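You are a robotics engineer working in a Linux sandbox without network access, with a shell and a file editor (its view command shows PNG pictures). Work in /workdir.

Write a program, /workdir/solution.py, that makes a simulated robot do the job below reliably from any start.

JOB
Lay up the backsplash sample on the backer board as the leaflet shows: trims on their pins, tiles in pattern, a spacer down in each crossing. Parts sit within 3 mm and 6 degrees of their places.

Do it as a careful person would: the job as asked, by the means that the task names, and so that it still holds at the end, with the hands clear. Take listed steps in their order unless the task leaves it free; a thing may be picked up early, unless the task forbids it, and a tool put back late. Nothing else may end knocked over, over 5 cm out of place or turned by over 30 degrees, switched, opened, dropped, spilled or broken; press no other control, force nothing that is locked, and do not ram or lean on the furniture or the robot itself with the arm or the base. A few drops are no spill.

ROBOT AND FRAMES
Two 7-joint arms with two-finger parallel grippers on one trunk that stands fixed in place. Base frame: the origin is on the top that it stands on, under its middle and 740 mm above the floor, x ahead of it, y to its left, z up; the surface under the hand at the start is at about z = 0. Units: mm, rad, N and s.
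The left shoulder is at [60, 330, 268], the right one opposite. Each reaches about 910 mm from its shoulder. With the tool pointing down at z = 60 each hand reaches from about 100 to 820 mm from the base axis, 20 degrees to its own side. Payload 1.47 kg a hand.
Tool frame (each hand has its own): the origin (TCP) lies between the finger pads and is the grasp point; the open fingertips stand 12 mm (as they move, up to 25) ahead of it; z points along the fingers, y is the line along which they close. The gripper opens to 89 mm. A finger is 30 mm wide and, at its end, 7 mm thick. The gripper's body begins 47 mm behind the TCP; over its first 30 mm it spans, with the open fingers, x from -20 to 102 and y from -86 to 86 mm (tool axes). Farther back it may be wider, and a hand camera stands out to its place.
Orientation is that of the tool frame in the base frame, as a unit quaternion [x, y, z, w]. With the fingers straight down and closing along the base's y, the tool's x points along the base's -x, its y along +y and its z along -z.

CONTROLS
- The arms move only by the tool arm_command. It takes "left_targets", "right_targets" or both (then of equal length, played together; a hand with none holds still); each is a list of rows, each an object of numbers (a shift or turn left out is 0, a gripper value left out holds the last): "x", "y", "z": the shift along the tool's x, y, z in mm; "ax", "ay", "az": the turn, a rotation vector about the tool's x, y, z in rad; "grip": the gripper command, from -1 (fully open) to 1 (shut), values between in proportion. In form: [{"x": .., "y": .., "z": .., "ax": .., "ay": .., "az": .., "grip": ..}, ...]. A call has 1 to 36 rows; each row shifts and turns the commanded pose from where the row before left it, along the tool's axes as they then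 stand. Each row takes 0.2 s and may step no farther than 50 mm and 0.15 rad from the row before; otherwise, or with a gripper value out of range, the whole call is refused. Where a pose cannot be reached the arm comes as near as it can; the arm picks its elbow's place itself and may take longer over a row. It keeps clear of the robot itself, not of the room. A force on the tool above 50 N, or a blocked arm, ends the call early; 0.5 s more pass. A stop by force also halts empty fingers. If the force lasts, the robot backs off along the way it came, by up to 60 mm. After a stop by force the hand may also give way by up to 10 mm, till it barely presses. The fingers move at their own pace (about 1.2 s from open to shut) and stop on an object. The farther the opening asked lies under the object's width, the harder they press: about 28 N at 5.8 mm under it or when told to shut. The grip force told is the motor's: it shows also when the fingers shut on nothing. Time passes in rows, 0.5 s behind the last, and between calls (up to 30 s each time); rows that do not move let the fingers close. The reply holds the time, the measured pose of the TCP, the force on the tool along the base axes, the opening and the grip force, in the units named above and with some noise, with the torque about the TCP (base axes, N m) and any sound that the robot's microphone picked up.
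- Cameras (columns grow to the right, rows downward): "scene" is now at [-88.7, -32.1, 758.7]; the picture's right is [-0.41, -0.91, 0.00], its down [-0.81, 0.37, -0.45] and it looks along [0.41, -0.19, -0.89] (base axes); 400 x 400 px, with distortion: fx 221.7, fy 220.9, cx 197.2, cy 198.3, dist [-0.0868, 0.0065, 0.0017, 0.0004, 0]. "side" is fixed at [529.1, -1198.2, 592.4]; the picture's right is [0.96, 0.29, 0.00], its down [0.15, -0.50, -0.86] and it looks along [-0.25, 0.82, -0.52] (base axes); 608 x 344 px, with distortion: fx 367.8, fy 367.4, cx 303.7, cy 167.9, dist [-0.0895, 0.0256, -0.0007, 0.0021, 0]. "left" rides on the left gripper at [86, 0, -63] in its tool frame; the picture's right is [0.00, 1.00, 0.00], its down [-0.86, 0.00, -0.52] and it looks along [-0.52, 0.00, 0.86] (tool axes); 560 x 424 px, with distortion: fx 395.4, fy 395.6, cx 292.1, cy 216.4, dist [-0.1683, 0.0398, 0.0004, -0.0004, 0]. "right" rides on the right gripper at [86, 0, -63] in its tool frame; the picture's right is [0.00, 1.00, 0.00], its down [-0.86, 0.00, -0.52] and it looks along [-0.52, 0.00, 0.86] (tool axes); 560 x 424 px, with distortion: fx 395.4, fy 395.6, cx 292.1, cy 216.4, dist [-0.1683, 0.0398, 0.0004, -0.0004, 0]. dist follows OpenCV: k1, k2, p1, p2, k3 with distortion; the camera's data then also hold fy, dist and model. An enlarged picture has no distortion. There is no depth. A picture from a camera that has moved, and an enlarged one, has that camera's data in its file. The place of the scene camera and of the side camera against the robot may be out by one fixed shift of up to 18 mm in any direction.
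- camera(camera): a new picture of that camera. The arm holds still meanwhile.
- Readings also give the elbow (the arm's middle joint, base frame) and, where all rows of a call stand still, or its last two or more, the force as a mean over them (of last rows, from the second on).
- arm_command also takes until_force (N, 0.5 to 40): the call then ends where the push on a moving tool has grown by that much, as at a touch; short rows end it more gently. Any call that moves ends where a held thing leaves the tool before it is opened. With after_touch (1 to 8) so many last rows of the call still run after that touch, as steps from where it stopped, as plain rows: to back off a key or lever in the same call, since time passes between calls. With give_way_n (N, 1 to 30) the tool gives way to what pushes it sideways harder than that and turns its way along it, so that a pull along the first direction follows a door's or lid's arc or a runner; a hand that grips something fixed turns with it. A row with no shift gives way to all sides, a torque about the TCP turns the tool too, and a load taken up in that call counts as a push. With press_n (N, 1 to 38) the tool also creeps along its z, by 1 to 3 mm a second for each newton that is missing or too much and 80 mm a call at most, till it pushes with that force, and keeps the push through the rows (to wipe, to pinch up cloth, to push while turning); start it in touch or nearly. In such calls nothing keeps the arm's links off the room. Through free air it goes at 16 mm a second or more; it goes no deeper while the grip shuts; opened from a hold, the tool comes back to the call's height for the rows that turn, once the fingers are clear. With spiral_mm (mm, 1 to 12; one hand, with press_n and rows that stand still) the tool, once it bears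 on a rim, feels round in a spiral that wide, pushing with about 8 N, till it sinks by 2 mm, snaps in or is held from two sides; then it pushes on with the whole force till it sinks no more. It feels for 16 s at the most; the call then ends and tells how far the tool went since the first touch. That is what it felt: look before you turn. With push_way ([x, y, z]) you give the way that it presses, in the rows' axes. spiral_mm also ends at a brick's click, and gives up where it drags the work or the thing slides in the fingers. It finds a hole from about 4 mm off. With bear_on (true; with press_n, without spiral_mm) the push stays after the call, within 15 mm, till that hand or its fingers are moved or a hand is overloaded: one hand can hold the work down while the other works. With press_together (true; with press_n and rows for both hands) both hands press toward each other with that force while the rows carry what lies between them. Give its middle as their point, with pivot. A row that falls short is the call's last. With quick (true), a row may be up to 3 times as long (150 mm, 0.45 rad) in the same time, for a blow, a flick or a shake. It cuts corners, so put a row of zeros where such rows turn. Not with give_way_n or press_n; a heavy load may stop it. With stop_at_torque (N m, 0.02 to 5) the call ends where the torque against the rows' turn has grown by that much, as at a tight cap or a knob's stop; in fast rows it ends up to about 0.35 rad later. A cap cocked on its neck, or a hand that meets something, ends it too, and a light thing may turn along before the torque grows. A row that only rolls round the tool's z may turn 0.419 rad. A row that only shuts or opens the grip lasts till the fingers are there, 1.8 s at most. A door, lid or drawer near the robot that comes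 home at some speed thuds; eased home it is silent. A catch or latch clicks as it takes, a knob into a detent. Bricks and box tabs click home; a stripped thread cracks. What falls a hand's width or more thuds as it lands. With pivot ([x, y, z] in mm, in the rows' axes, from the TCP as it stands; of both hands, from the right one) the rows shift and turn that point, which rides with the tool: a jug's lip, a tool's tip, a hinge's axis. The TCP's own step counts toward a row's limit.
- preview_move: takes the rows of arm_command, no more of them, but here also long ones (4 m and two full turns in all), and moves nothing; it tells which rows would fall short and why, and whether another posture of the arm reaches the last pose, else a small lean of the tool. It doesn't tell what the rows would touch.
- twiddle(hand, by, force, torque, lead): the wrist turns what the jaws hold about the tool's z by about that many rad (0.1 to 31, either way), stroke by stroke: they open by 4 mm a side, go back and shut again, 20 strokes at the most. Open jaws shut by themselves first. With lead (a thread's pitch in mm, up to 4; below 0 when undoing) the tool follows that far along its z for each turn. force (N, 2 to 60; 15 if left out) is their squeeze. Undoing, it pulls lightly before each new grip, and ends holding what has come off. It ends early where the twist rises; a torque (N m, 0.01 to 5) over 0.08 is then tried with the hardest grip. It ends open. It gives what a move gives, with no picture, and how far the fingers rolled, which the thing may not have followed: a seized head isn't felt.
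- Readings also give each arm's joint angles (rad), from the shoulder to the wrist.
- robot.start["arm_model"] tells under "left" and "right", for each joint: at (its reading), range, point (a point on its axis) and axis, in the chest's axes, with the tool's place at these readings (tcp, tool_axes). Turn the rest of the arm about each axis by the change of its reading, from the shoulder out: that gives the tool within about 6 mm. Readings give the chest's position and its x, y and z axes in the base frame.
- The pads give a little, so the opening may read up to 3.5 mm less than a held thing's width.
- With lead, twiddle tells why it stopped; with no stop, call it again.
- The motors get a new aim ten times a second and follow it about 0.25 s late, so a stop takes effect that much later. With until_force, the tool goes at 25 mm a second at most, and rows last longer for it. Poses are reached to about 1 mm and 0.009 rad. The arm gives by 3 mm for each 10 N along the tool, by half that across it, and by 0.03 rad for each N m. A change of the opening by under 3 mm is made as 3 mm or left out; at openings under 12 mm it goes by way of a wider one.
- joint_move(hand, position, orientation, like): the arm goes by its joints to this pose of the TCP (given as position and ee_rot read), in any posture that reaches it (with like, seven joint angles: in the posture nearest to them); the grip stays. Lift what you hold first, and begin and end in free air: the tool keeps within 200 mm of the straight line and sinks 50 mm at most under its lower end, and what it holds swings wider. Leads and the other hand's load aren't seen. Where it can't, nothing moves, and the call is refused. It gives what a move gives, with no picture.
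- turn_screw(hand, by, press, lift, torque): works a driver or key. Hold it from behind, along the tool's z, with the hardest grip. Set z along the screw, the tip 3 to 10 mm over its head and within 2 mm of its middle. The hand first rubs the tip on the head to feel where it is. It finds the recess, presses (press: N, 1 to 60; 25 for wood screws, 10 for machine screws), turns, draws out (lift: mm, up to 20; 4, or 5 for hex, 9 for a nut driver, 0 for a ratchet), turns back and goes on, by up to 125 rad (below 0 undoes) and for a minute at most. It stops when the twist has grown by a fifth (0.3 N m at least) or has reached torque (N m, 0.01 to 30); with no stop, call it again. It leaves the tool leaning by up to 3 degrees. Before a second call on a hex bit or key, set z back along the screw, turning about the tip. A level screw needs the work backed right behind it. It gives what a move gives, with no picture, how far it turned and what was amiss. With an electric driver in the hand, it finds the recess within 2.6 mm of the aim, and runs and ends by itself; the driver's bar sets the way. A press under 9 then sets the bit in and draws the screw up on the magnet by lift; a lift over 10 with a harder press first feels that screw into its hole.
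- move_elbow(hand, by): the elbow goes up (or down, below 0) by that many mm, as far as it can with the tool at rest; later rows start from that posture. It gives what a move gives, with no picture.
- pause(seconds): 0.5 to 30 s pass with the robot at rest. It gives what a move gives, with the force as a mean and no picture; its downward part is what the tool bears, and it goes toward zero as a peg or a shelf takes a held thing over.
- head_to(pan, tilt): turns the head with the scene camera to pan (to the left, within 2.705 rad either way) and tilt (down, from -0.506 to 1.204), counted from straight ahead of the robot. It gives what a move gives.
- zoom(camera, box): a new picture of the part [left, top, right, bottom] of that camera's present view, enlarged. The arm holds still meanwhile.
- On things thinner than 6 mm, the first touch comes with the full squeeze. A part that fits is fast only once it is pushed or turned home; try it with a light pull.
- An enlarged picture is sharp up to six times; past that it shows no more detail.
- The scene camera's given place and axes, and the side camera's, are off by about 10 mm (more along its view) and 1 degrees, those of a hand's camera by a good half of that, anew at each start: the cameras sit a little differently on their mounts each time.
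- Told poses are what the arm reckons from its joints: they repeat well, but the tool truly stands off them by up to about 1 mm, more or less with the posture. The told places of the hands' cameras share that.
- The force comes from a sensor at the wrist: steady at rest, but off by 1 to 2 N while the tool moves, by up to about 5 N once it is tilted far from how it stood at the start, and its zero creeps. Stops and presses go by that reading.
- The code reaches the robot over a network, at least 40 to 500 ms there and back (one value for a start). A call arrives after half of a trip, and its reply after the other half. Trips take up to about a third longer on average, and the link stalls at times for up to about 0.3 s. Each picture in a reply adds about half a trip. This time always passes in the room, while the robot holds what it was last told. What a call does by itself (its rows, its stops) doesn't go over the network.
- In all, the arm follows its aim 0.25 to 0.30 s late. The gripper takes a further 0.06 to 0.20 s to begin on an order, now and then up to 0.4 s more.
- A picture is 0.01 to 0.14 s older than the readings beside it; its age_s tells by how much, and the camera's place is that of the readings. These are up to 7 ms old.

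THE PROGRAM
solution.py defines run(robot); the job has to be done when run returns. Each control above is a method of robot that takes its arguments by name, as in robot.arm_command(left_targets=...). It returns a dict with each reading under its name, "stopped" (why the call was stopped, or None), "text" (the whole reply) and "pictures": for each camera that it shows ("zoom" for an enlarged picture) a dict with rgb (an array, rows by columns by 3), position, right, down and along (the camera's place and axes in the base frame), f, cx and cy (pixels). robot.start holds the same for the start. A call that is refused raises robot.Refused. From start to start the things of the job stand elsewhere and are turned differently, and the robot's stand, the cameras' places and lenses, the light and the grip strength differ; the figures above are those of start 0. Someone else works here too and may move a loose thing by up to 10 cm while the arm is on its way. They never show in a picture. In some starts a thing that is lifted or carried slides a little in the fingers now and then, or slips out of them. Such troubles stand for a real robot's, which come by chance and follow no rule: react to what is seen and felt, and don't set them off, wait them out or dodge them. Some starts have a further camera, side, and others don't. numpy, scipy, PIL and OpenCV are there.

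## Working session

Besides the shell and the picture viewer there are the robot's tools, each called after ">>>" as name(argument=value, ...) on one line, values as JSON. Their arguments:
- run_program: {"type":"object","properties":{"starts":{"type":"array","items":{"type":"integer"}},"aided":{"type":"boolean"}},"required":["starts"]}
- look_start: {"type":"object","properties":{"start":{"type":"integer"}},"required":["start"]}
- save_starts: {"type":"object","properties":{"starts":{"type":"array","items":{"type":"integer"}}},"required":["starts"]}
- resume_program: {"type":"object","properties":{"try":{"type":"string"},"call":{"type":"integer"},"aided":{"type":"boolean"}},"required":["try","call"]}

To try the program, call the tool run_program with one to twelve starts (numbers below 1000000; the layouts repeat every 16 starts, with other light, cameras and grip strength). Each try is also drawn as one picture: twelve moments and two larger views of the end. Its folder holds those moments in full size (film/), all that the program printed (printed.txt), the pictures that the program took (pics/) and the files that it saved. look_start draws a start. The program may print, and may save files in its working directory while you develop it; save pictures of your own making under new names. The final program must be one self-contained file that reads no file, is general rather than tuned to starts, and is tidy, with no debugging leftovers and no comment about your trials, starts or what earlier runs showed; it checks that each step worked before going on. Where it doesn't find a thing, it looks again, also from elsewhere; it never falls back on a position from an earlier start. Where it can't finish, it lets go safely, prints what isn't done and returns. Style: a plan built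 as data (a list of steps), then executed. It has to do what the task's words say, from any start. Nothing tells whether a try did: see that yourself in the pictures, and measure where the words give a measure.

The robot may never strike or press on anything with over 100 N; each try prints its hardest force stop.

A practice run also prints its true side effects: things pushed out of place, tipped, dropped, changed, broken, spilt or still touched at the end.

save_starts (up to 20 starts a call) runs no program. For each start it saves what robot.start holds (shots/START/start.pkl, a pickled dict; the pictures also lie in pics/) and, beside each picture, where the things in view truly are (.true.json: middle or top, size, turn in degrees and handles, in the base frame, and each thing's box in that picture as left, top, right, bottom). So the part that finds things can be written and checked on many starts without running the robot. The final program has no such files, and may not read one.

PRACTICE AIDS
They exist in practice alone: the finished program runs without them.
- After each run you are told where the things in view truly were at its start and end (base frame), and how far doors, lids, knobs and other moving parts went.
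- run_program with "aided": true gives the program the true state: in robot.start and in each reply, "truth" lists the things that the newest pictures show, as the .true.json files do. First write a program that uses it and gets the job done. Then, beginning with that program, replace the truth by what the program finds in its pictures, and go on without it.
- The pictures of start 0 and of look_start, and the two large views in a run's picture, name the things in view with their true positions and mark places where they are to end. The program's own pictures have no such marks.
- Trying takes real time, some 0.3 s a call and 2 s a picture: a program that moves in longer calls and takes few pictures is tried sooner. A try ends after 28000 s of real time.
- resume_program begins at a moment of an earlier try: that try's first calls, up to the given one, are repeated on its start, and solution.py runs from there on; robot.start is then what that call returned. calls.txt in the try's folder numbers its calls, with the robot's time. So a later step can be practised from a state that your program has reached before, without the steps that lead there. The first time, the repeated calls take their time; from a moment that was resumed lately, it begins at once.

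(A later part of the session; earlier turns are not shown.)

```bash
cd /workdir && cat src/p6_bench.py
```

```text
# ---------------------------------------------------------------------------- knowing the bench

SURVEY_HEIGHT = 315.0
LYING_FLAT = spread(8, 8, 0.5, 0.2, 0.2, 8)
PROPPED_UP = spread(8, 8, 3, 5, 4, 8)


class Bench(Mover):
    """Finds the board, the leaflet and the loose parts, and keeps track of them."""

    def __init__(self, robot):
        super().__init__(robot)
        self.board = None
        self.leaflet = None
        self.loose = []
        self.laid = {}              # step: its part's pose in the board's frame
        self.viewpoints = []
        self.cells = None           # points all over the bench round the board
        self.is_table = None        # at which of them the table's wood has been seen

    def low_things(self, but=None):
        solids = [part.solid for part in self.loose if part is not but]
        return solids + self.board_solids(self.board) if self.board is not None else solids

    def board_solids(self, board):
        laid = [step.kind.body.at(board @ at) for step, at in self.laid.items()]
        return [SLAB.at(board), BATTEN.at(board), *laid]

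    def on_board(self, part):
        return SLAB.at(self.board).distance(apply(at_height(level(part.at), 1), part.kind.footprint(-3))).min() == 0

    @staticmethod
    def ground(points, solids):
        """The height of the highest of the solids under each point."""
        heights = np.zeros(len(points))
        for solid in solids:
            top = solid.frame[2, 3] + solid.middle[2] + solid.half[2]
            heights = np.maximum(heights, top * (solid.distance(points * (1, 1, 0) + (0, 0, top - 1)) == 0))
        return heights

    def screens(self):
        """The tall things that stand in the way of a view."""
        solids = [*HEAD_POST, *(arm.column_shape for arm in self.arms)]
        return solids if self.leaflet is None else [*solids, LEAFLET_SHAPE.at(self.leaflet)]

    # Choosing views.

    def look_at(self, points, height, weights=None, arm=None, yaw=None):
        """Take a picture, from a place not used before, that shows as many of the points as can be."""
        weights = np.ones(len(points)) if weights is None else weights
        points, weights = points[weights > 0], weights[weights > 0]
        yaws = np.arange(12) * PI / 6 if yaw is None else yaw + np.array([-0.6, -0.3, 0, 0.3, 0.6])
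        lows, highs = points.min(axis=0) - 250, points.max(axis=0) + 250
        places = lattice(*(np.arange(lows[k], highs[k], height / 6 + 10) for k in (0, 1)), yaws)
        radii = [norm(places[:, :2] - each.base) for each in ([arm] if arm else self.arms)]
        places = places[np.any([(radius > 230) & (radius < 740 - height / 3.3) for radius in radii], axis=0)]
        places = places[places[:, 0] > -80]
        for used_by, used in self.viewpoints:
            if arm in (None, used_by) and abs(used[2, 3] - height) < 40:
                places = places[(norm(places[:, :2] - used[:2, 3]) > 70)
                                | (np.abs(wrap(places[:, 2] - heading(used))) > 0.7)]
        ahead = np.stack([np.cos(places[:, 2]), np.sin(places[:, 2])], axis=1)
        aside, eyes, drop = ahead[:, ::-1] * (-1, 1), places[:, :2] + 86 * ahead, height + 64
        back = ((eyes * ahead).sum(axis=1)[:, None] - ahead @ points[:, :2].T) / drop
        side = np.abs((eyes * aside).sum(axis=1)[:, None] - aside @ points[:, :2].T) / drop
        worth = np.clip(np.minimum(np.minimum(back * 10, (1 - back) * 6), (0.58 + 0.3 * back - side) * 6), 0, 1)
        routes = []
        for k in np.argsort(worth @ weights)[::-1][:250]:
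            hidden = np.any([solid.hides((*eyes[k], drop), points) for solid in self.screens()], axis=0)
            tool = pose(*places[k, :2], height, places[k, 2]) @ FINGERS_DOWN
            routes.append(Route([tool], WIDEST, -(worth[k] * ~hidden) @ weights, arm))
        best = min((route.cost for route in routes), default=0)
        route = self.enter([replace(route, cost=-12 * route.cost / best) for route in routes if route.cost < 0])
        if route is None:
            return None
        self.viewpoints.append((route.arm, route.stops[0]))
        return route.arm.picture()

    def sweep(self, points, height, weights=None, most=16):
        """Pictures from one place after another till all the points have been seen."""
        weights = np.ones(len(points)) if weights is None else weights.copy()
        for _ in range(most):
            picture = self.look_at(points, height, weights) if weights.max() > 0.05 else None
            if picture is None:
                return
            yield picture
            shown = [picture.shows(points + shift, self.screens()) & (norm(points - picture.eye) < 1.5 * picture.eye[2])
                     for shift in lattice((-25, 25), (-25, 25), (0,))]
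            weights *= np.where(np.all(shown, axis=0), 0, np.where(np.any(shown, axis=0), 0.3, 0.93))

    # The board.

    def spot_board(self, picture):
        """The board's rough pose in a picture and how sure that is."""
        view = TopView(picture, BOARD_TOP, 5, self.screens())
        grey = has_hue(view.tones, ((-0.14, 0.11), (-0.14, 0.13))) & view.valid
        seeds = cv2.blur((grey | ~view.valid).astype(np.float32), (31, 31)) > (0.0 if self.laid else 0.8)
        seeds &= cv2.blur(grey.astype(np.float32), (61, 61)) > 0.1
        found = view.scan(BOARD_PROBES, NOT_WOOD, seeds, np.arange(0, 2 * PI, 0.05), 0.45)
        return found[0] if found else (None, 0)

    def board_points(self, board):
        return apply(board, lattice(np.linspace(-215, 215, 11), np.linspace(-145, 145, 7), (BOARD_TOP,)))

    def find_board(self):
        front = lattice(np.arange(100, 701, 50), np.arange(-600, 601, 50), (0,))
        weights = np.exp(-(norm(front - (330, 0, 0)) / 500) ** 2)
        for picture in itertools.chain(self.sweep(front, SAFE_HEIGHT, weights), self.sweep(front, SAFE_HEIGHT)):
            board, sureness = self.spot_board(picture)
            for _ in range(2):
                if board is not None and sureness < 0.8:
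                    picture = self.look_at(self.board_points(board), SAFE_HEIGHT)
                    board, sureness = self.spot_board(picture) if picture else (None, 0)
            if sureness > 0.72:
                self.board = board
                return
        raise Setback("the board was not found")

    def fit_board(self, picture, guess, spreads, reach, covers=()):
        """Fit the board together with the parts that are laid on it."""
        bodies, sketch = self.board_solids(np.eye(4)), BOARD_SKETCH
        for body in bodies[2:]:
            sketch = sketch[body.distance(sketch[:, 0]) > 4.5]
        sketch = np.concatenate([sketch] + [placed_sketch(at, laid.kind.model.sketch)
                                            for laid, at in self.laid.items() if laid.kind is not SPACER])
        solids = [*self.screens(), *(solid.grown(3) for solid in (*covers, *(p.solid for p in self.loose)))]
        return picture.fit(Model(sketch, bodies), guess, spreads, reach, solids, pivot=picture.tool)

    def calibrate(self, arm, views):
        """Work out from pictures of the board how the hand's camera sits, and where the board is."""
        def errors(change):
            board = self.board @ pose(change[6], change[7], 0, change[8])
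            return np.concatenate([picture.errors(match, board, picture.told @ twist(own) @ twist(change[:6]))
                                   for (picture, match), own in zip(views, change[9:].reshape(-1, 6))])

        spreads = np.concatenate([spread(6, 6, 8, 0.6, 0.6, 0.6), (15, 15, 0.05),
                                  *[spread(0.5, 0.5, 0.5, 0.08, 0.08, 0.08)] * len(views)])
        change = settle(errors, spreads, 20)
        arm.mount, arm.board = twist(change[:6]), self.board @ pose(change[6], change[7], 0, change[8])

    def learn_camera(self, arm, views, height, yaws):
        """Add views of the board to an arm's calibration.  Gives their pictures."""
        pictures = []
        for yaw in yaws:
            picture = self.look_at(self.board_points(self.board), height, arm=arm, yaw=yaw)
            if picture is None:
                continue
            pictures.append(picture)
            guess = self.board if arm.board is None else arm.board
            loose = spread(8, 8, 6, 0.8, 0.8, 1.5) / (1 if len(views) < 2 else 2)
            fit = self.fit_board(picture, guess, loose, 16 if len(views) < 2 else 8)
            if fit.hits < 40 or fit.support < 0.35:
                continue
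            face = apply(fit.at, lattice(np.linspace(-170, 170, 25), np.linspace(-80, 100, 13), (BOARD_TOP,)))
            face = face[picture.shows(face, self.screens())]
            if not views and len(face):
                arm.grey = arm.grey + np.median(picture.tones(face), axis=0)
            views.append((picture, fit.match))
            self.calibrate(arm, views)
        return pictures

    def register(self, picture, covers=()):
        """The board's pose as this very picture shows it."""
        fit = self.fit_board(picture, picture.arm.board, spread(1.2, 1.2, 0.8, 0.25, 0.25, 0.4), 3.5, covers)
        if fit.support < 0.4 and fit.match.in_view > 25:
            raise Setback("the board is not where it was")
        return fit.at

    def refind_board(self):
        """Follow the board to where it has been moved."""
        before = self.board
        self.find_board()
        for height, reach in ((SAFE_HEIGHT, 16), (160, 6)):
            self.add_to_worktop(self.board_points(self.board))
            picture = self.look_at(self.board_points(self.board), height)
            fit = picture and self.fit_board(picture, self.board, spread(8, 8, 1, 0.2, 0.2, 3), reach)
            if not fit or fit.support < 0.4:
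                self.board = before
                raise Setback("the board was not found again")
            self.board = at_height(level(fit.at), 0)
        for arm in self.arms:
            arm.board = self.board @ inverse(before) @ arm.board

    # The leaflet.

    def find_leaflet(self, pictures):
        """Find the card's lower edge behind the board; from then on the hands may go low."""
        behind = apply(self.board, lattice(np.arange(-340, 341, 40), (170, 210, 250), (0,)))
        yaws = heading(self.board) + np.arange(-0.4, 0.41, 0.02)
        more = (self.look_at(behind, SAFE_HEIGHT, arm=pictures[0].arm) for _ in range(8))
        fits = []
        for picture in filter(None, itertools.chain(pictures, more)):
            view = TopView(picture, 3, 4, self.screens())
            local = apply(inverse(self.board), view.points)
            seeds = (np.abs(local[..., 0]) < 260) & (np.abs(local[..., 1] - 250) < 110)
            for guess, _ in view.scan(LEAFLET_PROBES, NOT_WOOD, seeds, yaws, 0.5)[:1]:
                fit = picture.fit(CARD_MODEL, guess, spread(10, 5, 0.3, 0.1, 0.1, 2), 14, self.screens())
                corners = picture.shows(apply(fit.at, lattice((-225, 225), (0,), (0,))), self.screens())
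                fits.append((fit.merit * (1 + corners.sum()), fit.at))
                behind = apply(fit.at, lattice(np.linspace(-260, 260, 9), (-30, 30), (0,)))
            if fits and fits[-1][0] > 125:
                break
        if not fits:
            raise Setback("the leaflet was not found")
        self.leaflet = max(fits, key=lambda entry: entry[0])[1]
        self.tall += [CARD.at(self.leaflet), CARD_FOOT.at(self.leaflet)]
        self.add_to_worktop(self.board_points(self.board))

    # The loose parts.

    def resting_poses(self, kind, guess):
        """How a part may lie at a guessed place: flat on the lowest ground there, or on what stands higher."""
        solids = self.board_solids(self.board) + [
            part.solid for part in self.loose if part.kind is not SPACER
            and (part.kind.width != kind.width or apart(part.at, guess) > 20)]
        spots = kind.footprint(-2)
        heights = self.ground(apply(level(guess), spots), solids)
        poses = [(at_height(level(guess), heights.min()), LYING_FLAT)]
        if np.ptp(heights) > 1:
            rise_x, rise_y, z = linprog((0, 0, 1), -(spots + (0, 0, 1)), -heights, bounds=(None, None)).x
            poses.append((at_height(level(guess), z) @ twist([0, 0, 0, *np.arctan([rise_y, -rise_x]), 0]), PROPPED_UP))
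        return poses

    def measure(self, picture, kind, guess, solids, known=False):
        """Fit a loose part near a guess.  Gives its pose, or None if it is not there."""
        turns = np.arange(0, PI / 2, PI / 10) if kind is SPACER and picture.eye[2] < 220 else (0,)
        sight = apply(guess, (0, 0, kind.height)) - picture.eye
        starts = self.resting_poses(kind, guess) + [(guess, PROPPED_UP)] * int(tilt(guess) > 0.02)
        found = []
        for start, spreads in starts:
            start = pose(*sight[:2] * (start - guess)[2, 3] / sight[2]) @ start
            fit = picture.best_fit(kind.model, [start @ pose(yaw=turn) for turn in turns], spreads, 7, solids)
            if fit.hits < 18 or fit.pinning < 3 or fit.support < (0.55 if start[2, 3] < 1 or known else 0.65):
                continue
            underside = apply(fit.at, kind.footprint(-3))
            if (self.ground(underside, self.board_solids(self.board)) > underside[:, 2] + 4).any():
                continue
            if known and kind is not WHITE or self.has_colour(picture, kind, fit.at, solids):
                found.append((fit.support + 0.15, level(at_height(fit.at, start[2, 3]))) if spreads is LYING_FLAT
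                             else (fit.support, fit.at))
        return max(found, key=lambda entry: entry[0])[1] if found else None

    @staticmethod
    def has_colour(picture, kind, at, solids):
        face = apply(at, kind.footprint(-4, kind.height - 14 * (kind is SPACER)))
        shown = picture.shows(face, solids)
        if shown.mean() < 0.4:
            return False
        tones = picture.tones(face[shown])
        if kind is WHITE:       # the board has its hue, but is darker
            return has_hue(tones, kind.hue).mean() > 0.6 and (at[2, 3] < 1 or tones.mean() > 0.2)
        return has_hue(tones, kind.hue).mean() > 0.25

    def guesses(self, picture):
        """Kinds and rough poses of what looks like parts: on the table, and of lacking kinds on the board."""
        for z, kinds in ((0, KINDS), (15, self.lacking() if self.laid else ())):
            view = kinds and TopView(picture, z + 10, 2.0, self.screens())
            for kind in kinds:
                for guess in view.guesses(kind):
                    place = guess[:3, 3]
                    from_board = SLAB.at(self.board).distance(place)
                    wanted = from_board < 40 if z else from_board > 0 and norm(self.cells - place).min() < 30
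                    if wanted and norm(place - picture.eye) < 1.7 * picture.eye[2]:
                        yield kind, at_height(guess, z + 10 - kind.height if kind is not SPACER else z)

    def is_laid(self, kind, at):
        return any(step.kind.width == kind.width and apart(at, self.board @ laid) < 18
                   for step, laid in self.laid.items())

    def note(self, picture, wanted=None):
        """Bring the list of loose parts up to date with a picture, which has to show the wanted part."""
        solids = [*self.screens(), *self.board_solids(self.board)]
        self.is_table |= picture.shows(self.cells, solids) & has_hue(picture.tones(self.cells), WOOD_HUE)
        found = []
        for kind, guess in itertools.chain([(wanted.kind, wanted.at)] if wanted else [], self.guesses(picture)):
            if self.is_laid(kind, guess) or any(apart(guess, part.at) < 10 for part in found):
                continue
            at = self.measure(picture, kind, guess, solids, wanted is not None and guess is wanted.at)
            if at is not None and not self.is_laid(kind, at) and all(apart(at, part.at) > 14 for part in found):
                found.append(Part(kind, at, norm(at[:3, 3] - picture.eye)))
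        kind = wanted and wanted.kind
        for part in list(self.loose):
            fresh = [each for each in found if apart(each.at, part.at) < 20 and each.kind.width == part.kind.width]
            if fresh:
                self.merge(part, fresh[0], part is wanted)
                found.remove(fresh[0])
            elif part is wanted or self.in_plain_view(picture, part, solids):
                self.loose.remove(part)
        for part in found:
            if not self.on_board(part) or part.kind in self.lacking():
                self.loose.append(part)
                self.add_to_worktop(apply(part.at, part.kind.footprint(0)))
        if wanted and (wanted not in self.loose or wanted.kind is not kind):
            raise Setback(f"the {kind.name} is not where it was")

    @staticmethod
    def merge(part, fresh, wanted):
        if fresh.kind is GREEN or fresh.seen_from < 220:        # a glint can make green look white from afar
            part.kind = fresh.kind
        if wanted or fresh.seen_from < 1.15 * part.seen_from or apart(fresh.at, part.at) > 5:
            turn = heading(part.at) - heading(fresh.at)
            part.at = fresh.at @ pose(yaw=turn - wrap(turn, part.kind.symmetry))
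            part.seen_from = fresh.seen_from

    @staticmethod
    def in_plain_view(picture, part, solids):
        points = apply(part.at, part.kind.footprint(3, part.kind.height))
        near = norm(part.at[:3, 3] - picture.eye) < max(1.1 * part.seen_from, 230)
        return near and picture.shows(points, solids).mean() > 0.9

    def open_steps(self):
        return [step for step in PLAN if step not in self.laid]

    def lacking(self):
        needed = [step.kind for step in self.open_steps()]
        have = [part.kind for part in self.loose]
        return [kind for kind in KINDS if have.count(kind) < needed.count(kind)]

    def search(self, kinds, near=None):
        """Look over the bench, first round a place if one is given, till no part of these kinds is lacking."""
        free = np.min([solid.distance(self.cells) for solid in (*self.screens(), SLAB.at(self.board))], axis=0) > 0
        weights = free * np.exp(-(norm(self.cells - self.board[:3, 3]) / 550) ** 2)
        sweeps = [self.sweep(self.cells, height, weights) for height in (SURVEY_HEIGHT, 0.7 * SURVEY_HEIGHT)]
        if near is not None:
            self.viewpoints = []
            around = lattice(np.arange(-120, 121, 30), np.arange(-120, 121, 30), (0,))
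            sweeps.insert(0, self.sweep(around[norm(around) < 125] + (*near[:2], 0), 200, most=3))
        pictures = itertools.chain(*sweeps)
        while set(self.lacking()) & set(kinds):
            picture = next(pictures, None)
            if picture is None:
                return
            self.note(picture)

    def survey(self):
        for arm in self.arms:
            arm.follow([at_height(arm.aim, SAFE_HEIGHT)])
        for arm in sorted(self.arms, key=lambda each: -abs(each.polar(each.tool)[1])):
            self.park(arm)
        self.find_board()
        self.cells = apply(self.board, lattice(np.arange(-600, 601, 40), np.arange(-440, 441, 40), (0,)))
        self.is_table = np.zeros(len(self.cells), bool)
        pictures = []
        for arm in sorted(self.arms, key=lambda each: each.polar(self.board)[0]):
            views, outward = [], arm.polar(self.board)[1]
            pictures += self.learn_camera(arm, views, SAFE_HEIGHT, outward + np.array([-1.6, 1.6]))
            if self.leaflet is None:
                self.board = self.board if arm.board is None else arm.board
                self.find_leaflet(list(pictures))
            pictures += self.learn_camera(arm, views, 160, outward + np.array([2.4, 0.8, -0.8, -2.4]))
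            if arm.board is None:
                raise Setback(f"the {arm.side} camera could not be calibrated")
        for picture in pictures:
            self.note(picture)
        self.search(KINDS)
```

```bash
cd /workdir && cat src/p7_handler.py src/p8_job.py
```

```text
# ------------------------------------------------------------------------------- handling parts

HOVER_HEIGHT = 15.0         # a held part is lined up this far over its place
IN_HAND = spread(5, 0.4, 2, 0.5, 5, 0.5)
SPACER_IN_HAND = spread(3, 0.4, 2, 0.5, 5, 4)


class Handler(Bench):
    """Picks parts up, carries them, sets them down and slides them."""

    def __init__(self, robot):
        super().__init__(robot)
        self.held = None            # the route on which a part is in the fingers
        self.variety = 0.0          # grows with each setback, so that other routes get their turn
        self.chance = np.random.default_rng(0)

    def carry_routes(self, part, place=None, plain=False):
        """Ways to pick a part up and, if a place is given, to set it down there."""
        kind, flat, routes = part.kind, level(part.at), []
        grips = [(kind.shifts[0], 12)] if plain else itertools.product(kind.shifts, (12, 6))
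        turns = [0] if place is None else np.arange(0, 2 * PI, kind.symmetry)
        for (shift, room), side, turn in itertools.product(grips, range(kind.sides), turns):
            hold = (pose(yaw=2 * PI * side / kind.sides)
                    @ pose(shift, 0, fingertip(kind.width) + kind.tip_height) @ FINGERS_DOWN)
            stops = [at_height(flat @ hold, LOOK_HEIGHT + flat[2, 3]), part.at @ hold,
                     at_height(flat, CARRY_HEIGHT) @ hold]
            cost = abs(shift) / 10 + (12 - room) / 3 + self.variety * self.chance.random()
            if place is not None:
                end = place @ pose(yaw=turn)
                stops += [at_height(end, CARRY_HEIGHT) @ hold, raised(end, HOVER_HEIGHT) @ hold, end @ hold]
                cost += apart(flat, end) / 300 + abs(wrap(heading(end) - heading(flat))) / 3
                if kind.probes is not None and (end @ hold)[:2, 0] @ (end - self.board)[:2, 3] > 50:
                    cost += 2.5         # from outside, the camera would see the trim in front of the tile's end
            routes.append(Route(stops, kind.width + room, cost, part=part, hold=hold, turn=turn))
        return routes

    def approach(self, parts, routes_for):
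        """Bring a hand over one of the parts and look at it closely.  Gives the route on, or None."""
        route = self.enter([route for part in parts for route in routes_for(part)])
        if route is None:
            return None
        for _ in range(4):
            arm, part, viewpoint = route.arm, route.part, route.arm.aim
            self.note(arm.picture(), part)
            route = self.enter(routes_for(part))
            if route is None:
                raise Setback(f"a {part.kind.name} lies otherwise than it seemed")
            if route.arm is arm and alike(arm.aim, viewpoint, 35, 50):
                return route
        raise Setback("no steady way to a part was found")

    def pick_up(self, route):
        arm, part, drop = route.arm, route.part, 28
        arm.go(raised(route.stops[GRASP], drop))
        self.note(arm.picture(), part)
        grasp = part.at @ route.hold
        if not alike(grasp, route.stops[GRASP], 5, 20 if part.kind is SPACER else 5):
            raise Setback(f"the {part.kind.name} has moved")
        if not alike(raised(grasp, drop), arm.aim, 1, 1):
            arm.go(raised(grasp, drop))
        if arm.feel_down(drop, 5) > 2.5:
            raise Setback("a finger met something on its way down")
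        arm.set_opening(part.kind.width - 7)
        if abs(arm.opening - part.kind.width + 0.5) > 3:
            arm.set_opening(route.opening)
            raise Setback(f"the fingers did not close on the {part.kind.name}")
        self.loose.remove(part)
        self.held = route

    def still_holds(self):
        return self.held is not None and self.held.arm.opening > self.held.part.kind.width - 4.5

    def carry(self):
        route = self.held
        route.arm.go(*route.legs[LIFT], route.stops[LIFT], *route.legs[CARRY], route.stops[CARRY], *route.legs[HOVER])
        if not self.still_holds():
            raise Setback(f"the {route.part.kind.name} slipped out")

    def in_hand(self, picture):
        """Where the held part is, which may have slid or turned between the pads."""
        route, kind = self.held, self.held.part.kind
        free = SPACER_IN_HAND if kind is SPACER else IN_HAND

        def fit_at(slide, pitch, spreads):
            guess = picture.tool @ twist([slide, 0, 15, 0, pitch, 0]) @ pose(z=-15) @ inverse(route.hold)
            return picture.fit(kind.model, guess, spreads, 4, pivot=guess @ pose(yaw=heading(route.hold)))

        for slides, pitches in (((0, -6, 6), (0,)), (range(-24, 25, 8), (0, -0.12, 0.12, -0.25, 0.25))):
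            expected = picture.tool @ inverse(route.hold)
            fit = max((fit_at(slide, pitch, free) for slide in slides for pitch in pitches),
                      key=lambda each: each.merit - apart(each.at, expected))
            if fit.support > 0.6 and fit.pinning > 6:
                change = untwist(inverse(picture.tool) @ fit.at @ route.hold)
                if abs(change[2]) < 4.5 and abs(change[4]) < 0.06:       # too little to be told from its width
                    fit = fit_at(change[0], 0, free * (1, 1, 0.01, 0.01, 0.001, 1))
                route.hold = inverse(fit.at) @ picture.tool
                return fit.at
        raise Setback(f"the {kind.name} is not seen between the fingers")

    def let_go(self):
        """Open the fingers and lift them off the part.  Gives the part, loose again."""
        route, arm, part = self.held, self.held.arm, self.held.part
        part.at = level(arm.tool @ inverse(route.hold))
        part.at[2, 3] = self.ground(part.at[None, :3, 3], self.low_things())[0]
        arm.set_opening(part.kind.width + RELEASE)
        self.held = None
        self.loose.append(part)
        arm.go(raised(arm.aim, 24))
        return part

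    def put_down(self):
        """Lower the held part onto whatever is under it."""
        arm = self.held.arm
        arm.feel_down((arm.aim @ inverse(self.held.hold))[2, 3] + 4, 4)
        return self.let_go()

    def put_back(self):
        """Return the held part along its way to where it lay."""
        route, arm = self.held, self.held.arm
        way = [route.stops[LIFT], *route.legs[CARRY]]
        reached = np.argmin([apart(arm.aim, each) + 50 * norm(untwist(inverse(arm.aim) @ each)[3:]) for each in way])
        arm.follow([at_height(arm.aim, way[0][2, 3]), *way[reached::-1]])
        self.put_down()

    # Parts that cannot be taken straight to their place.

    def has_room(self, part, at, margin):
        """Whether the part could lie flat at the pose with the margin free round it."""
        solids = self.low_things(part)
        around, under = apply(at, part.kind.footprint(margin, 1)), apply(at, part.kind.footprint(-6))
        return (all(solid.distance(around).min() > 0 for solid in (*solids, *self.screens()))
                and (self.ground(under, solids) > at[2, 3] - 2).all())

    def free_spots(self, part, near):
        """Poses on the bare table where the part has room, the nearest first."""
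        cells = self.cells[self.off_worktop(self.cells) < -35]
        for cell in cells[np.argsort(norm(cells - near))]:
            if self.is_table[norm(self.cells - cell) < part.kind.body.half[0] + 10].all():
                spots = (pose(*cell, heading(self.board) + turn) for turn in np.arange(4) * PI / 4)
                yield from (spot for spot in spots if self.has_room(part, spot, 22))

    def move_aside(self, parts, onward=None):
        """Take one of the parts to a free spot, from which it can go on to a place if one is given."""
        for part in parts:
            if not self.possible(self.carry_routes(part)):
                continue
            near = (part.at + (part.at if onward is None else onward))[:3, 3] / 2
            for spot in itertools.islice(self.free_spots(part, near), 120):
                if onward is not None and not self.possible(self.carry_routes(Part(part.kind, spot), onward, True)):
                    continue
                route = self.approach([part], lambda each, spot=spot: self.carry_routes(each, spot))
                if route is not None:
                    self.pick_up(route)
                    self.carry()
                    self.put_down()
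                    return True
        return False

    def drag_routes(self, part, shift, along=0.0):
        """Ways to slide a part by pressing on it with shut fingers, leaning them to reach far."""
        routes, top = [], apply(part.at, (along, 0, part.kind.height + 3))
        for arm in self.arms:
            yaws = heading(part.at) + np.arange(4) * PI / 2
            for lean, yaw in (*((0, yaw) for yaw in yaws), *((lean, arm.polar(part.at)[1]) for lean in (0.35, 0.6))):
                touch = (pose(*top, yaw) @ FINGERS_DOWN @ twist([0, 0, 0, 0, lean, 0])
                         @ pose(10 * (lean > 0), 0, -fingertip(0)))
                stops = [raised(touch, 60 if norm(shift) > 14 else 30), touch, pose(*shift) @ touch]
                routes.append(Route(stops, 0, 8 * lean + self.variety * self.chance.random(), arm, part))
        return routes

    @staticmethod
    def drag(route):
        """Slide the route's part from its second stop to its third."""
        arm, (above, start, end) = route.arm, route.stops
        shift = end @ inverse(start)
        arm.go(raised(start, 4))
        arm.feel_down(12, 3)
        arm.follow([shift @ arm.aim], step=5, press_n=4, push_way=(-arm.aim[2, :3]).tolist())
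        route.part.at = shift @ route.part.at
        arm.aim = arm.tool
        arm.follow([at_height(arm.aim, above[2, 3])])
        arm.aim = arm.tool

    def drag_clear(self, parts):
        """Slide one of the parts to where the fingers can take it."""
        for length, part in itertools.product((16, 30, 60, 100, 150), parts):
            for bearing in heading(part.at) + PI / 2 + np.arange(16) * PI / 8:
                shift = length * np.array([np.cos(bearing), np.sin(bearing)])
                way = [pose(*shift * share) @ part.at for share in np.linspace(0, 1, length // 10 + 2)[1:]]
                short_of_it = Part(part.kind, pose(*shift * 0.75) @ part.at)
                if not (all(self.has_room(part, at, -1 if length < 40 else 6) for at in way)
                        and self.possible([replace(route, part=part)
                                           for route in self.carry_routes(short_of_it, plain=True)])):
                    continue
                route = self.approach([part], lambda each, shift=shift: self.drag_routes(each, shift))
                if route is not None:
                    self.drag(route)
                    self.note(route.arm.picture(), part)
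                    return True
        return False

    def fetch(self, kind, place):
        """Pick up a part of the kind and bring it over the place, clearing the board of strays first."""
        for _ in range(8):
            strays = [part for part in self.loose if self.on_board(part)]
            parts = strays or [part for part in self.loose if part.kind is kind]
            in_the_way = len(strays) > 1 or any(part.kind is not kind for part in strays)
            route = None if in_the_way else self.approach(parts, lambda part: self.carry_routes(part, place))
            if route is not None:
                self.pick_up(route)
                self.carry()
                return
            if not (self.move_aside(parts, None if in_the_way else place) or self.drag_clear(parts)):
                break
        self.loose = [part for part in self.loose if part not in parts]      # they have to be looked for afresh
        raise Setback(f"no {kind.name} can be brought to its place")


# -------------------------------------------------------------------------------------- the job

ATTEMPTS = 10
ON_BOARD = spread(3, 3, 0.02, 0.01, 0.01, 3)
ALLOWED = 2.4               # the misfit at which a part no longer counts as laid
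PECKS = ((0, 0), (0, 0), (1, 0), (-1, 0), (0, 1), (0, -1), (1, 1), (-1, -1), (1, -1), (-1, 1))


class Job(Handler):
    """Lays the parts on the board and checks them there."""

    def target(self, step):
        """Where the step's part is to be set down, in the board's frame."""
        if step.kind is not SPACER:
            return pose(y=step.lead) @ step.place
        corners = np.vstack([apply(at, lattice(*((-half, half) for half in laid.kind.body.half[:2]), (0,)))
                             for laid, at in self.laid.items() if laid.lead])
        nearest = np.sort(corners[np.argsort(norm(corners - step.place[:3, 3]))[:4]], axis=0)
        return pose(*nearest[1:3].mean(axis=0))         # the middle of what the four tiles leave open

    def line_up(self, place):
        """The tool pose that puts the held part at the place, from pictures that show part and board."""
        arm, kind = self.held.arm, self.held.part.kind
        for _ in range(4):
            picture = arm.picture()
            at = self.in_hand(picture)
            board = self.register(picture, [kind.body.at(at)])
            seen = inverse(board) @ at
            seen = level(seen) if tilt(seen) < 0.035 else seen
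            board = level(board)
            goal = board @ place @ pose(yaw=self.held.turn) @ inverse(seen) @ inverse(board) @ picture.tool
            if tilt(goal) > 0.3 or apart(goal, picture.tool) > 35:
                raise Setback(f"the {kind.name} has slid too far in the fingers")
            if alike(raised(goal, HOVER_HEIGHT), picture.tool, 3, 2):
                return goal
            arm.go(raised(goal, HOVER_HEIGHT))
        raise Setback(f"the {kind.name} does not line up")

    def seat(self, step, place):
        """Lower the held part till it is down, starting afresh whenever it lands on something."""
        arm = self.held.arm
        inward = -2.5 * np.sign(step.x) * (step.lead > 0)        # keeps a tile off the trim beside it
        for x, y in PECKS:
            goal = self.line_up(place)
            start = pose(*self.board[:2, :2] @ (x + inward, y), HOVER_HEIGHT - 3) @ goal
            arm.go_exactly(start)
            if arm.feel_down(HOVER_HEIGHT, 4 if step.lead else 7) < 6:
                break
            arm.go(raised(arm.aim, 5), raised(goal, HOVER_HEIGHT))
        else:
            raise Setback(f"the {step.kind.name} does not go down")
        if step.lead:
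            arm.go_exactly(at_height(goal, arm.tool[2, 3] + 0.5))

    def fit_on_board(self, picture, kind, at, board, but=None):
        """Fit a part near a pose in the board's frame, minding what stands in front of it."""
        solids = [BATTEN.at(board), *(step.kind.body.at(board @ laid) for step, laid in self.laid.items() if step is not but),
                  *(part.solid for part in self.loose if apart(part.at, board @ at) > 10)]
        solids = [solid.grown(1.5) for solid in solids] + self.screens()
        return picture.fit(kind.model, board @ at_height(at, BOARD_TOP), ON_BOARD, 4, solids)

    def gauge(self, picture, part, pinning=0):
        """Measure a part that lies on the board.  Gives its pose in the board's frame, and that frame."""
        board = self.register(picture)
        fit = self.fit_on_board(picture, part.kind, inverse(self.board) @ part.at, board)
        if fit.support < 0.55 or fit.pinning < pinning:
            raise Setback(f"the {part.kind.name} does not lie where it was put")
        at = at_height(level(inverse(board) @ fit.at), BOARD_TOP)
        part.at = self.board @ at
        return at, level(board)

    def close_view(self, step):
        """A picture from straight over a tile's inner end, where its height does not distort the measure."""
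        routes = []
        for end in (-np.sign(step.x),) if step.x else (-1, 1):
            for yaw, back, cost in ((PI * (end < 0), 78, 0), (PI / 2, 45, 2), (-PI / 2, 45, 2)):
                tool = self.board @ pose(step.x + 52 * end, step.y, 78, yaw) @ pose(-back) @ FINGERS_DOWN
                routes.append(Route([tool], self.active.opening, cost + self.variety * self.chance.random()))
        route = self.enter(routes)
        if route is None:
            raise Setback(f"there is no view of the {step.name}")
        return route.arm.picture()

    def push_home(self, step, part, at, board):
        """Close the joint by pushing the tile with the back of a finger, where there is room for that."""
        def tool(y, lift, opening, turn):
            y += (step.kind.width + opening) / 2 + FINGER_THICKNESS
            z = BOARD_TOP + 3 + lift + fingertip(opening)
            return at_height(board @ pose(at[0, 3], y, 0, turn), z) @ FINGERS_DOWN

        route = self.enter([
            Route([tool(y, lift, opening, turn) for y, lift in ((at[1, 3] + 6, 20), (at[1, 3] + 6, 0), (step.y + 3, 0))],
                  opening, cost, part=part) for opening, cost in ((14, 0), (0, 1)) for turn in (0, PI)])
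        if route is None:
            return
        arm = route.arm
        if arm.feel_down(20, 5) > 2:
            raise Setback("a finger met something on its way down")
        arm.follow([route.stops[2]], step=3, until_force=6)
        part.at = self.board @ pose(y=step.y + 2 - at[1, 3]) @ at
        for _ in range(5):
            at, _ = self.gauge(arm.picture(), part)
            left = at[1, 3] - step.y
            if left < 0.5:
                break
            arm.follow([pose(*self.board[:2, 1] * -0.9 * left) @ arm.aim], step=2, until_force=6)
            part.at = self.board @ pose(y=-0.8 * left) @ at
        back = pose(*self.board[:2, 1] * 3) @ arm.aim
        arm.go(back, raised(back, 35))

    def true_up(self, step, part):
        """Slide a tile under a fingertip till it measures right.  Gives its last measure."""
        for tolerance in (1.0, 1.1, 1.3, 1.6, 2.0, np.inf):
            at, _ = self.gauge(self.close_view(step), part, pinning=5)
            if self.misfit(step, at) < tolerance:
                return at
            askew = abs(wrap(heading(at))) > 0.02
            points = lattice((-36, 36) if askew else (0,), (0,), (0,))
            errors = apply(step.place, points) - apply(at, points)
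            worst = norm(errors).argmax()
            route = self.enter(self.drag_routes(part, self.board[:2, :2] @ errors[worst, :2], points[worst, 0]))
            if route is None:
                return at
            self.drag(route)

    @staticmethod
    def misfit(step, at):
        """How far a part is off its place: the larger of its shift in mm and its turn in degrees."""
        turn = np.degrees(wrap(heading(at) - step.yaw, step.kind.symmetry))
        return max(apart(at, step.place), abs(turn) / (2.5 if step.kind is SPACER else 1))

    def lay(self, step):
        place = self.target(step)
        self.fetch(step.kind, self.board @ place)
        self.seat(step, place)
        part = self.let_go()
        part.at = self.board @ place
        at, board = self.gauge(self.active.picture(), part)
        if step.lead and self.misfit(step, pose(y=-step.lead) @ at) < 5:
            self.push_home(step, part, at, board)
            at = self.true_up(step, part)
        if self.misfit(step, at) > ALLOWED:
            raise Setback(f"the {step.name} is off its place")
        self.loose.remove(part)
        self.laid[step] = at

    def doubtful_steps(self):
        """The steps whose parts seem to have shifted, from pictures of the whole board."""
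        self.viewpoints, seen = [], {}
        for picture in self.sweep(apply(self.board, [at[:3, 3] for at in self.laid.values()]), 170, most=4):
            board = self.register(picture)
            self.note(picture)
            for step, at in self.laid.items():
                fit = self.fit_on_board(picture, step.kind, at, board, but=step)
                if fit.match.in_view > (seen[step][0] if step in seen else 30):
                    shifted = self.misfit(step, inverse(board) @ fit.at) > max(1.8, self.misfit(step, at) + 0.7)
                    seen[step] = fit.match.in_view, shifted or fit.support < 0.4
        return [step for step in PLAN if step in seen and seen[step][1]]

    def look_over(self):
        """Check what is laid.  A tile that has shifted is slid back; what cannot be set right is loose again."""
        try:
            steps = self.doubtful_steps()
        except Setback:
            self.refind_board()
            steps = self.doubtful_steps()
        for step in steps:
            part = Part(step.kind, self.board @ self.laid.pop(step))
            self.loose.append(part)
            if step.lead:
                at = self.true_up(step, part)
            else:
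                picture = self.look_at(apply(part.at, part.kind.footprint(0)), 110)
                at = self.gauge(picture, part)[0] if picture else inverse(self.board) @ part.at
            if self.misfit(step, at) < ALLOWED:
                self.loose.remove(part)
                self.laid[step] = at

    def empty_hand(self):
        """Let go of whatever is held, at a safe place, and lift the hand."""
        if self.still_holds():
            self.put_back()
        self.held = None
        if self.active is not None:
            self.withdraw(self.active)

    def recover(self, step):
        """After a setback: free the hand, check the board and find the part for the step again."""
        near = self.active.tool[:3, 3]
        self.empty_hand()
        self.search([step.kind], near)
        if self.laid:
            self.look_over()

    def work(self):
        """Do the first open step of the plan till none is left, trying each again after setbacks."""
        setbacks, troubled = dict.fromkeys(PLAN, 0), False
        while self.open_steps():
            step = self.open_steps()[0]
            self.variety = setbacks[step] // 2 * 2.0
            try:
                if troubled:
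                    self.recover(step)
                else:
                    self.lay(step)
                    if step.then_check:
                        self.look_over()
                troubled = False
            except Setback:
                setbacks[step] += 1
                if setbacks[step] == ATTEMPTS:
                    raise
                troubled = True

    def stand_clear(self):
        try:
            self.empty_hand()
        except Setback as setback:
            print(f"While letting go: {setback}.")
        if self.active is not None:
            self.park(self.active)


def run(robot):
    job = Job(robot)
    try:
        job.survey()
        job.work()
    except Setback as setback:
        print(f"Stopped: {setback}.")
    job.stand_clear()
    missing = [step.name for step in job.open_steps()]
    print("Not done: " + "; ".join(missing) if missing else "The sample is laid up.")
```

```bash
cd /workdir && cat dev/ed.py dev/build.py dev/plan_test.py && ls dev && cat dev/hook.py 2>/dev/null | head -120; ls
```

```text
def sub(f,a,b,n=1):
    import glob
    f=glob.glob(f'/workdir/src/{f}*')[0] if '/' not in f else f
    s=open(f).read(); assert s.count(a)>=1,(f,a); assert n==0 or s.count(a)==1,('many',f,a); open(f,'w').write(s.replace(a,b))
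def block(f,start,end,new):
    """replace from the text start up to (not including) the text end"""
    import glob
    f=glob.glob(f'/workdir/src/{f}*')[0] if '/' not in f else f
    s=open(f).read(); i=s.index(start); j=s.index(end,i+1) if end else len(s); open(f,'w').write(s[:i]+new+s[j:])
import glob,sys
src=''.join(open(f).read() for f in sorted(glob.glob('/workdir/src/p*.py')))
open('/workdir/main.py','w').write(src)
if len(sys.argv)>1 and sys.argv[1]=='final': open('/workdir/solution.py','w').write(src)
elif len(sys.argv)>1: open('/workdir/solution.py','w').write(src+''.join(open(f'/workdir/dev/{h}.py').read() for h in sys.argv[1:]))
import sys; sys.path.insert(0,'/workdir/dev')
from util import *
def fake_swing(self,angles,goal): self.angles=np.array(angles); self.aim=self.tool=goal; self.n=getattr(self,'n',0)+1; return True
def fake_follow(self,stops,**k):
    self.angles=self.solve(stops[-1],self.angles); self.aim=self.tool=stops[-1]; return True
Arm.swing=fake_swing; Arm.follow=fake_follow
_t=Mover.travel
def travel(self,arm,angles,goal):
    log=[]; sc=Mover.swings_clear
    def rec(s,a,st,en,m):
        r=sc(s,a,st,en,m); ps=np.linspace(st,en,40); tall,low=s.slack(a,ps,hand_balls(a.opening)); pl=a.tool_at(ps)
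        log.append(f"    {P(pl[0])}{'F' if abs(st[4])>1 else ''}->{P(pl[-1])}{'F' if abs(en[4])>1 else ''} {r} tall {tall[0]:.0f} {tall.min():.0f}@{tall.argmin()} {tall[-1]:.0f} low {low[0]:.0f} {low.min():.0f}@{low.argmin()} sunk {min(pl[0,2,3],pl[-1,2,3])-pl[:,2,3].min():.0f}"); return r
    Mover.swings_clear=rec; r=_t(self,arm,angles,goal); Mover.swings_clear=sc
    if not r and os.environ.get('V') and travel.n<int(os.environ['V']): print(arm.side,'\n'+'\n'.join(log[:14])); travel.n+=1
    return r
import os
travel.n=0
if os.environ.get("V"): Mover.travel=travel
for run in sys.argv[1:]:
    S=load(run); S=[s for s in S if not s['laid']]; b,pic=restore(S[-1]); b.note(pic); print([k.name for k in b.lacking()],end=" ")
    for arm in b.arms:
        be=np.sign(arm.base[1])*np.radians(95); arm.rest=arm.angles=arm.posture(arm.polar_pose(400,be,400,be),0.0); arm.aim=arm.tool=arm.tool_at(arm.rest); arm.opening=60
    b.is_table[:]=True; b.active=None
    out=[]
    for step in PLAN:
        t=time.time()
        place=b.board@b.target(step); parts=[p for p in b.loose if p.kind is step.kind]
        if not parts: continue
        w=next(b.ways([r for p in parts for r in b.carry_routes(p,place)]),None)
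        if w is None:
            part=parts[0]; g=b.possible(b.carry_routes(part)); spot=None; k=0
            for k,s in enumerate(itertools.islice(b.free_spots(part,(part.at+place)[:3,3]/2),120*g)):
                if b.possible(b.carry_routes(Part(part.kind,s),place,True)) and b.possible(b.carry_routes(part,s)): spot=s; break
            out.append(f'[{step.kind.name[:5]} {P(part.at)} '+(f'relay k={k}' if spot is not None else 'NOSPOT' if g else 'NOGRASP')+f' {time.time()-t:.0f}s]')
        else:
            r,q=w; part=r.part; arm=r.arm; b.active=arm
            ok=q is None or b.travel(arm,q,r.stops[0])
            qq=arm.track(sum(r.legs[1:],[]),arm.angles if q is None else q)[-1]
            arm.angles=qq; arm.aim=arm.tool=r.stops[-1]; arm.follow([raised(arm.aim,35)]); ok2=b.park(arm)
            if not ok2: arm.angles=arm.rest; arm.aim=arm.tool=arm.tool_at(arm.rest)
            out.append(f"{r.arm.side[0]}{'F' if q is not None and abs(q[4])>1 else ''}{r.cost:.0f}"+('' if ok else '!GO')+('' if ok2 else '!PARK')+(f'({time.time()-t:.0f}s)' if time.time()-t>3 else ''))
        b.loose.remove(part); b.laid[step]=step.place
    print(run,P(b.board),' '.join(out),flush=True)
L
base.py
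build.py
bundle0.py
cam.py
ed.py
hook.py
job.py
kin0.py
only_survey.py
place_stats.py
plan_test.py
probe.py
sheet.py
t_kin.py
util.py
vis_eval.py


# ---- development hooks (not part of the final program)
import pickle as _pickle, time as _time, traceback as _tb, functools as _ft
np.set_printoptions(precision=2, suppress=True, linewidth=220)
_LOG = open('log.txt', 'w', buffering=1)
_S = dict(t=0, n=0, job=None, calls=0)
def _log(*a):
    print(f"[{_S['t']:6.1f} c{_S['calls']}]", *a, file=_LOG)
def _p(T):
    if T is None: return 'None'
    u = np.degrees(untwist(inverse(level(T)) @ T @ (FINGERS_DOWN if T[2, 2] < 0 else np.eye(4)))[3:5])
    return f"({T[0,3]:.1f},{T[1,3]:.1f},{T[2,3]:.1f} y{np.degrees(heading(T)):.1f}" + (f" tilt{u[0]:.1f},{u[1]:.1f})" if np.abs(u).max() > 0.45 else ")")
class _Robot:
    def __init__(s, r): s._r = r; s.start = r.start; s.Refused = r.Refused
    def __getattr__(s, name):
        f = getattr(s._r, name)
        def call(**kw):
            _S['calls'] += 1
            try: r = f(**kw)
            except s.Refused as e:
                _log('REFUSED', name, str(e)[:250]); raise
            _S['t'] = r.get('t', _S['t'])
            if name == 'preview_move':
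                if 'fall short' in r['text']: _log('PREVIEW', r['text'][:400].replace('\n', ' '))
            elif name in ('camera', 'zoom'): _S['last'] = r
            else:
                h = kw.get('hand') or ('left' if 'left_targets' in kw else 'right')
                T = frame_of(r[h + '_position'], Rotation.from_quat(r[h + '_ee_rot']).as_matrix().T)
                extra = {k: v for k, v in kw.items() if k in ('until_force', 'press_n', 'spiral_mm')}
                if name == 'joint_move': extra = 'dq %.2f' % np.abs(np.array(kw['like']) - r[h + '_joint angles']).max()
                snd = [l for l in r['text'].split('\n') if any(w in l.lower() for w in ('sound', 'thud', 'click', 'crack', 'heard'))]
                _log('   .', name[:5], h[0], len(kw.get(h + '_targets', [])), _p(T), 'w', r[h + '_width'], 'F', r[h + '_ft_force'], 'q', np.round(r[h + '_joint angles'], 2).tolist(), extra or '', ('STOP ' + str(r['stopped'])) if r['stopped'] else '', snd or '')
            return r
        return call
def _wrap(cls, name, show):
    f = getattr(cls, name)
    @_ft.wraps(f)
    def g(self, *a, **k):
        t = _time.process_time()
        r = f(self, *a, **k)
        try:
            m = show(self, r, *a, **k)
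            if m is not None: _log(name, m, '[cpu %.2f]' % (_time.process_time() - t))
        except Exception as e: _log(name, 'logfail', repr(e))
        return r
    setattr(cls, name, g)
def _save_picture(arm, pic):
    _S['n'] += 1; pic.n = _S['n']; j = _S['job']
    shot = dict(_S['last']['pictures'][arm.side]); ok, png = cv2.imencode('.png', shot.pop('rgb'))
    state = dict(n=pic.n, t=_S['t'], side=arm.side, shot=shot, png=png, tool=arm.tool, opening=arm.opening, mount=arm.mount, grey=arm.grey, armboard=arm.board, angles=arm.angles,
                 board=j.board, leaflet=j.leaflet, loose=[(p.kind.name, p.at, p.seen_from) for p in j.loose], laid={s.name: a for s, a in j.laid.items()}, truth=_S['last'].get('truth'), worktop=j.worktop and j.worktop.points)
    with open('pics.pkl', 'ab') as f: _pickle.dump(state, f)
    return f"#{pic.n} {arm.side}"
_wrap(Arm, 'picture', _save_picture)
_wrap(Bench, 'spot_board', lambda s, r, pic: f"#{pic.n} {_p(r[0])} {r[1]:.2f}")
_wrap(Bench, 'fit_board', lambda s, r, pic, guess, *a, **k: f"#{pic.n} hits {r.hits}/{r.match.in_view} pin{r.pinning} d {untwist(inverse(pic.tool) @ r.at @ inverse(guess) @ pic.tool) * (1, 1, 1, 57.3, 57.3, 57.3)}")
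_wrap(Bench, 'calibrate', lambda s, r, arm, views: f"{arm.side} {untwist(arm.mount) * (1, 1, 1, 57.3, 57.3, 57.3)} board {_p(arm.board)} res {[round(float(np.median(np.abs(p.errors(m, arm.board)))), 2) for p, m in views]}")
_wrap(Bench, 'find_leaflet', lambda s, r, pics: _p(inverse(s.board) @ s.leaflet))
_wrap(Bench, 'note', lambda s, r, pic, w=None: (f'wanted {_p(w.at)} ' if w else '') + f"#{pic.n} " + ' '.join(f"{k.name[:5]}:{sum(p.kind is k for p in s.loose)}" for k in KINDS))
_wrap(Bench, 'survey', lambda s, r: '\n' + '\n'.join(f"        {p.kind.name} {_p(p.at)} from {p.seen_from:.0f}" for p in s.loose))
_wrap(Mover, 'enter', lambda s, r, routes: f"{len(routes)} routes -> " + (f"{r.arm.side} cost {r.cost:.1f} " + ' '.join(_p(t) for t in r.stops) if r else 'NONE'))
_wrap(Mover, 'travel', lambda s, r, arm, q, goal: None if r else f"FAILED {arm.side} {_p(goal)} {q}")
_init = Bench.__init__
def _init2(self, robot):
    _S['job'] = self; _init(self, robot)
Bench.__init__ = _init2
_sb = Setback.__init__
def _sb2(self, *a):
    _sb(self, *a); _log('SETBACK', *a)
Setback.__init__ = _sb2
dev
main.py
pics
runs
shots
solution.py
src
start0
```

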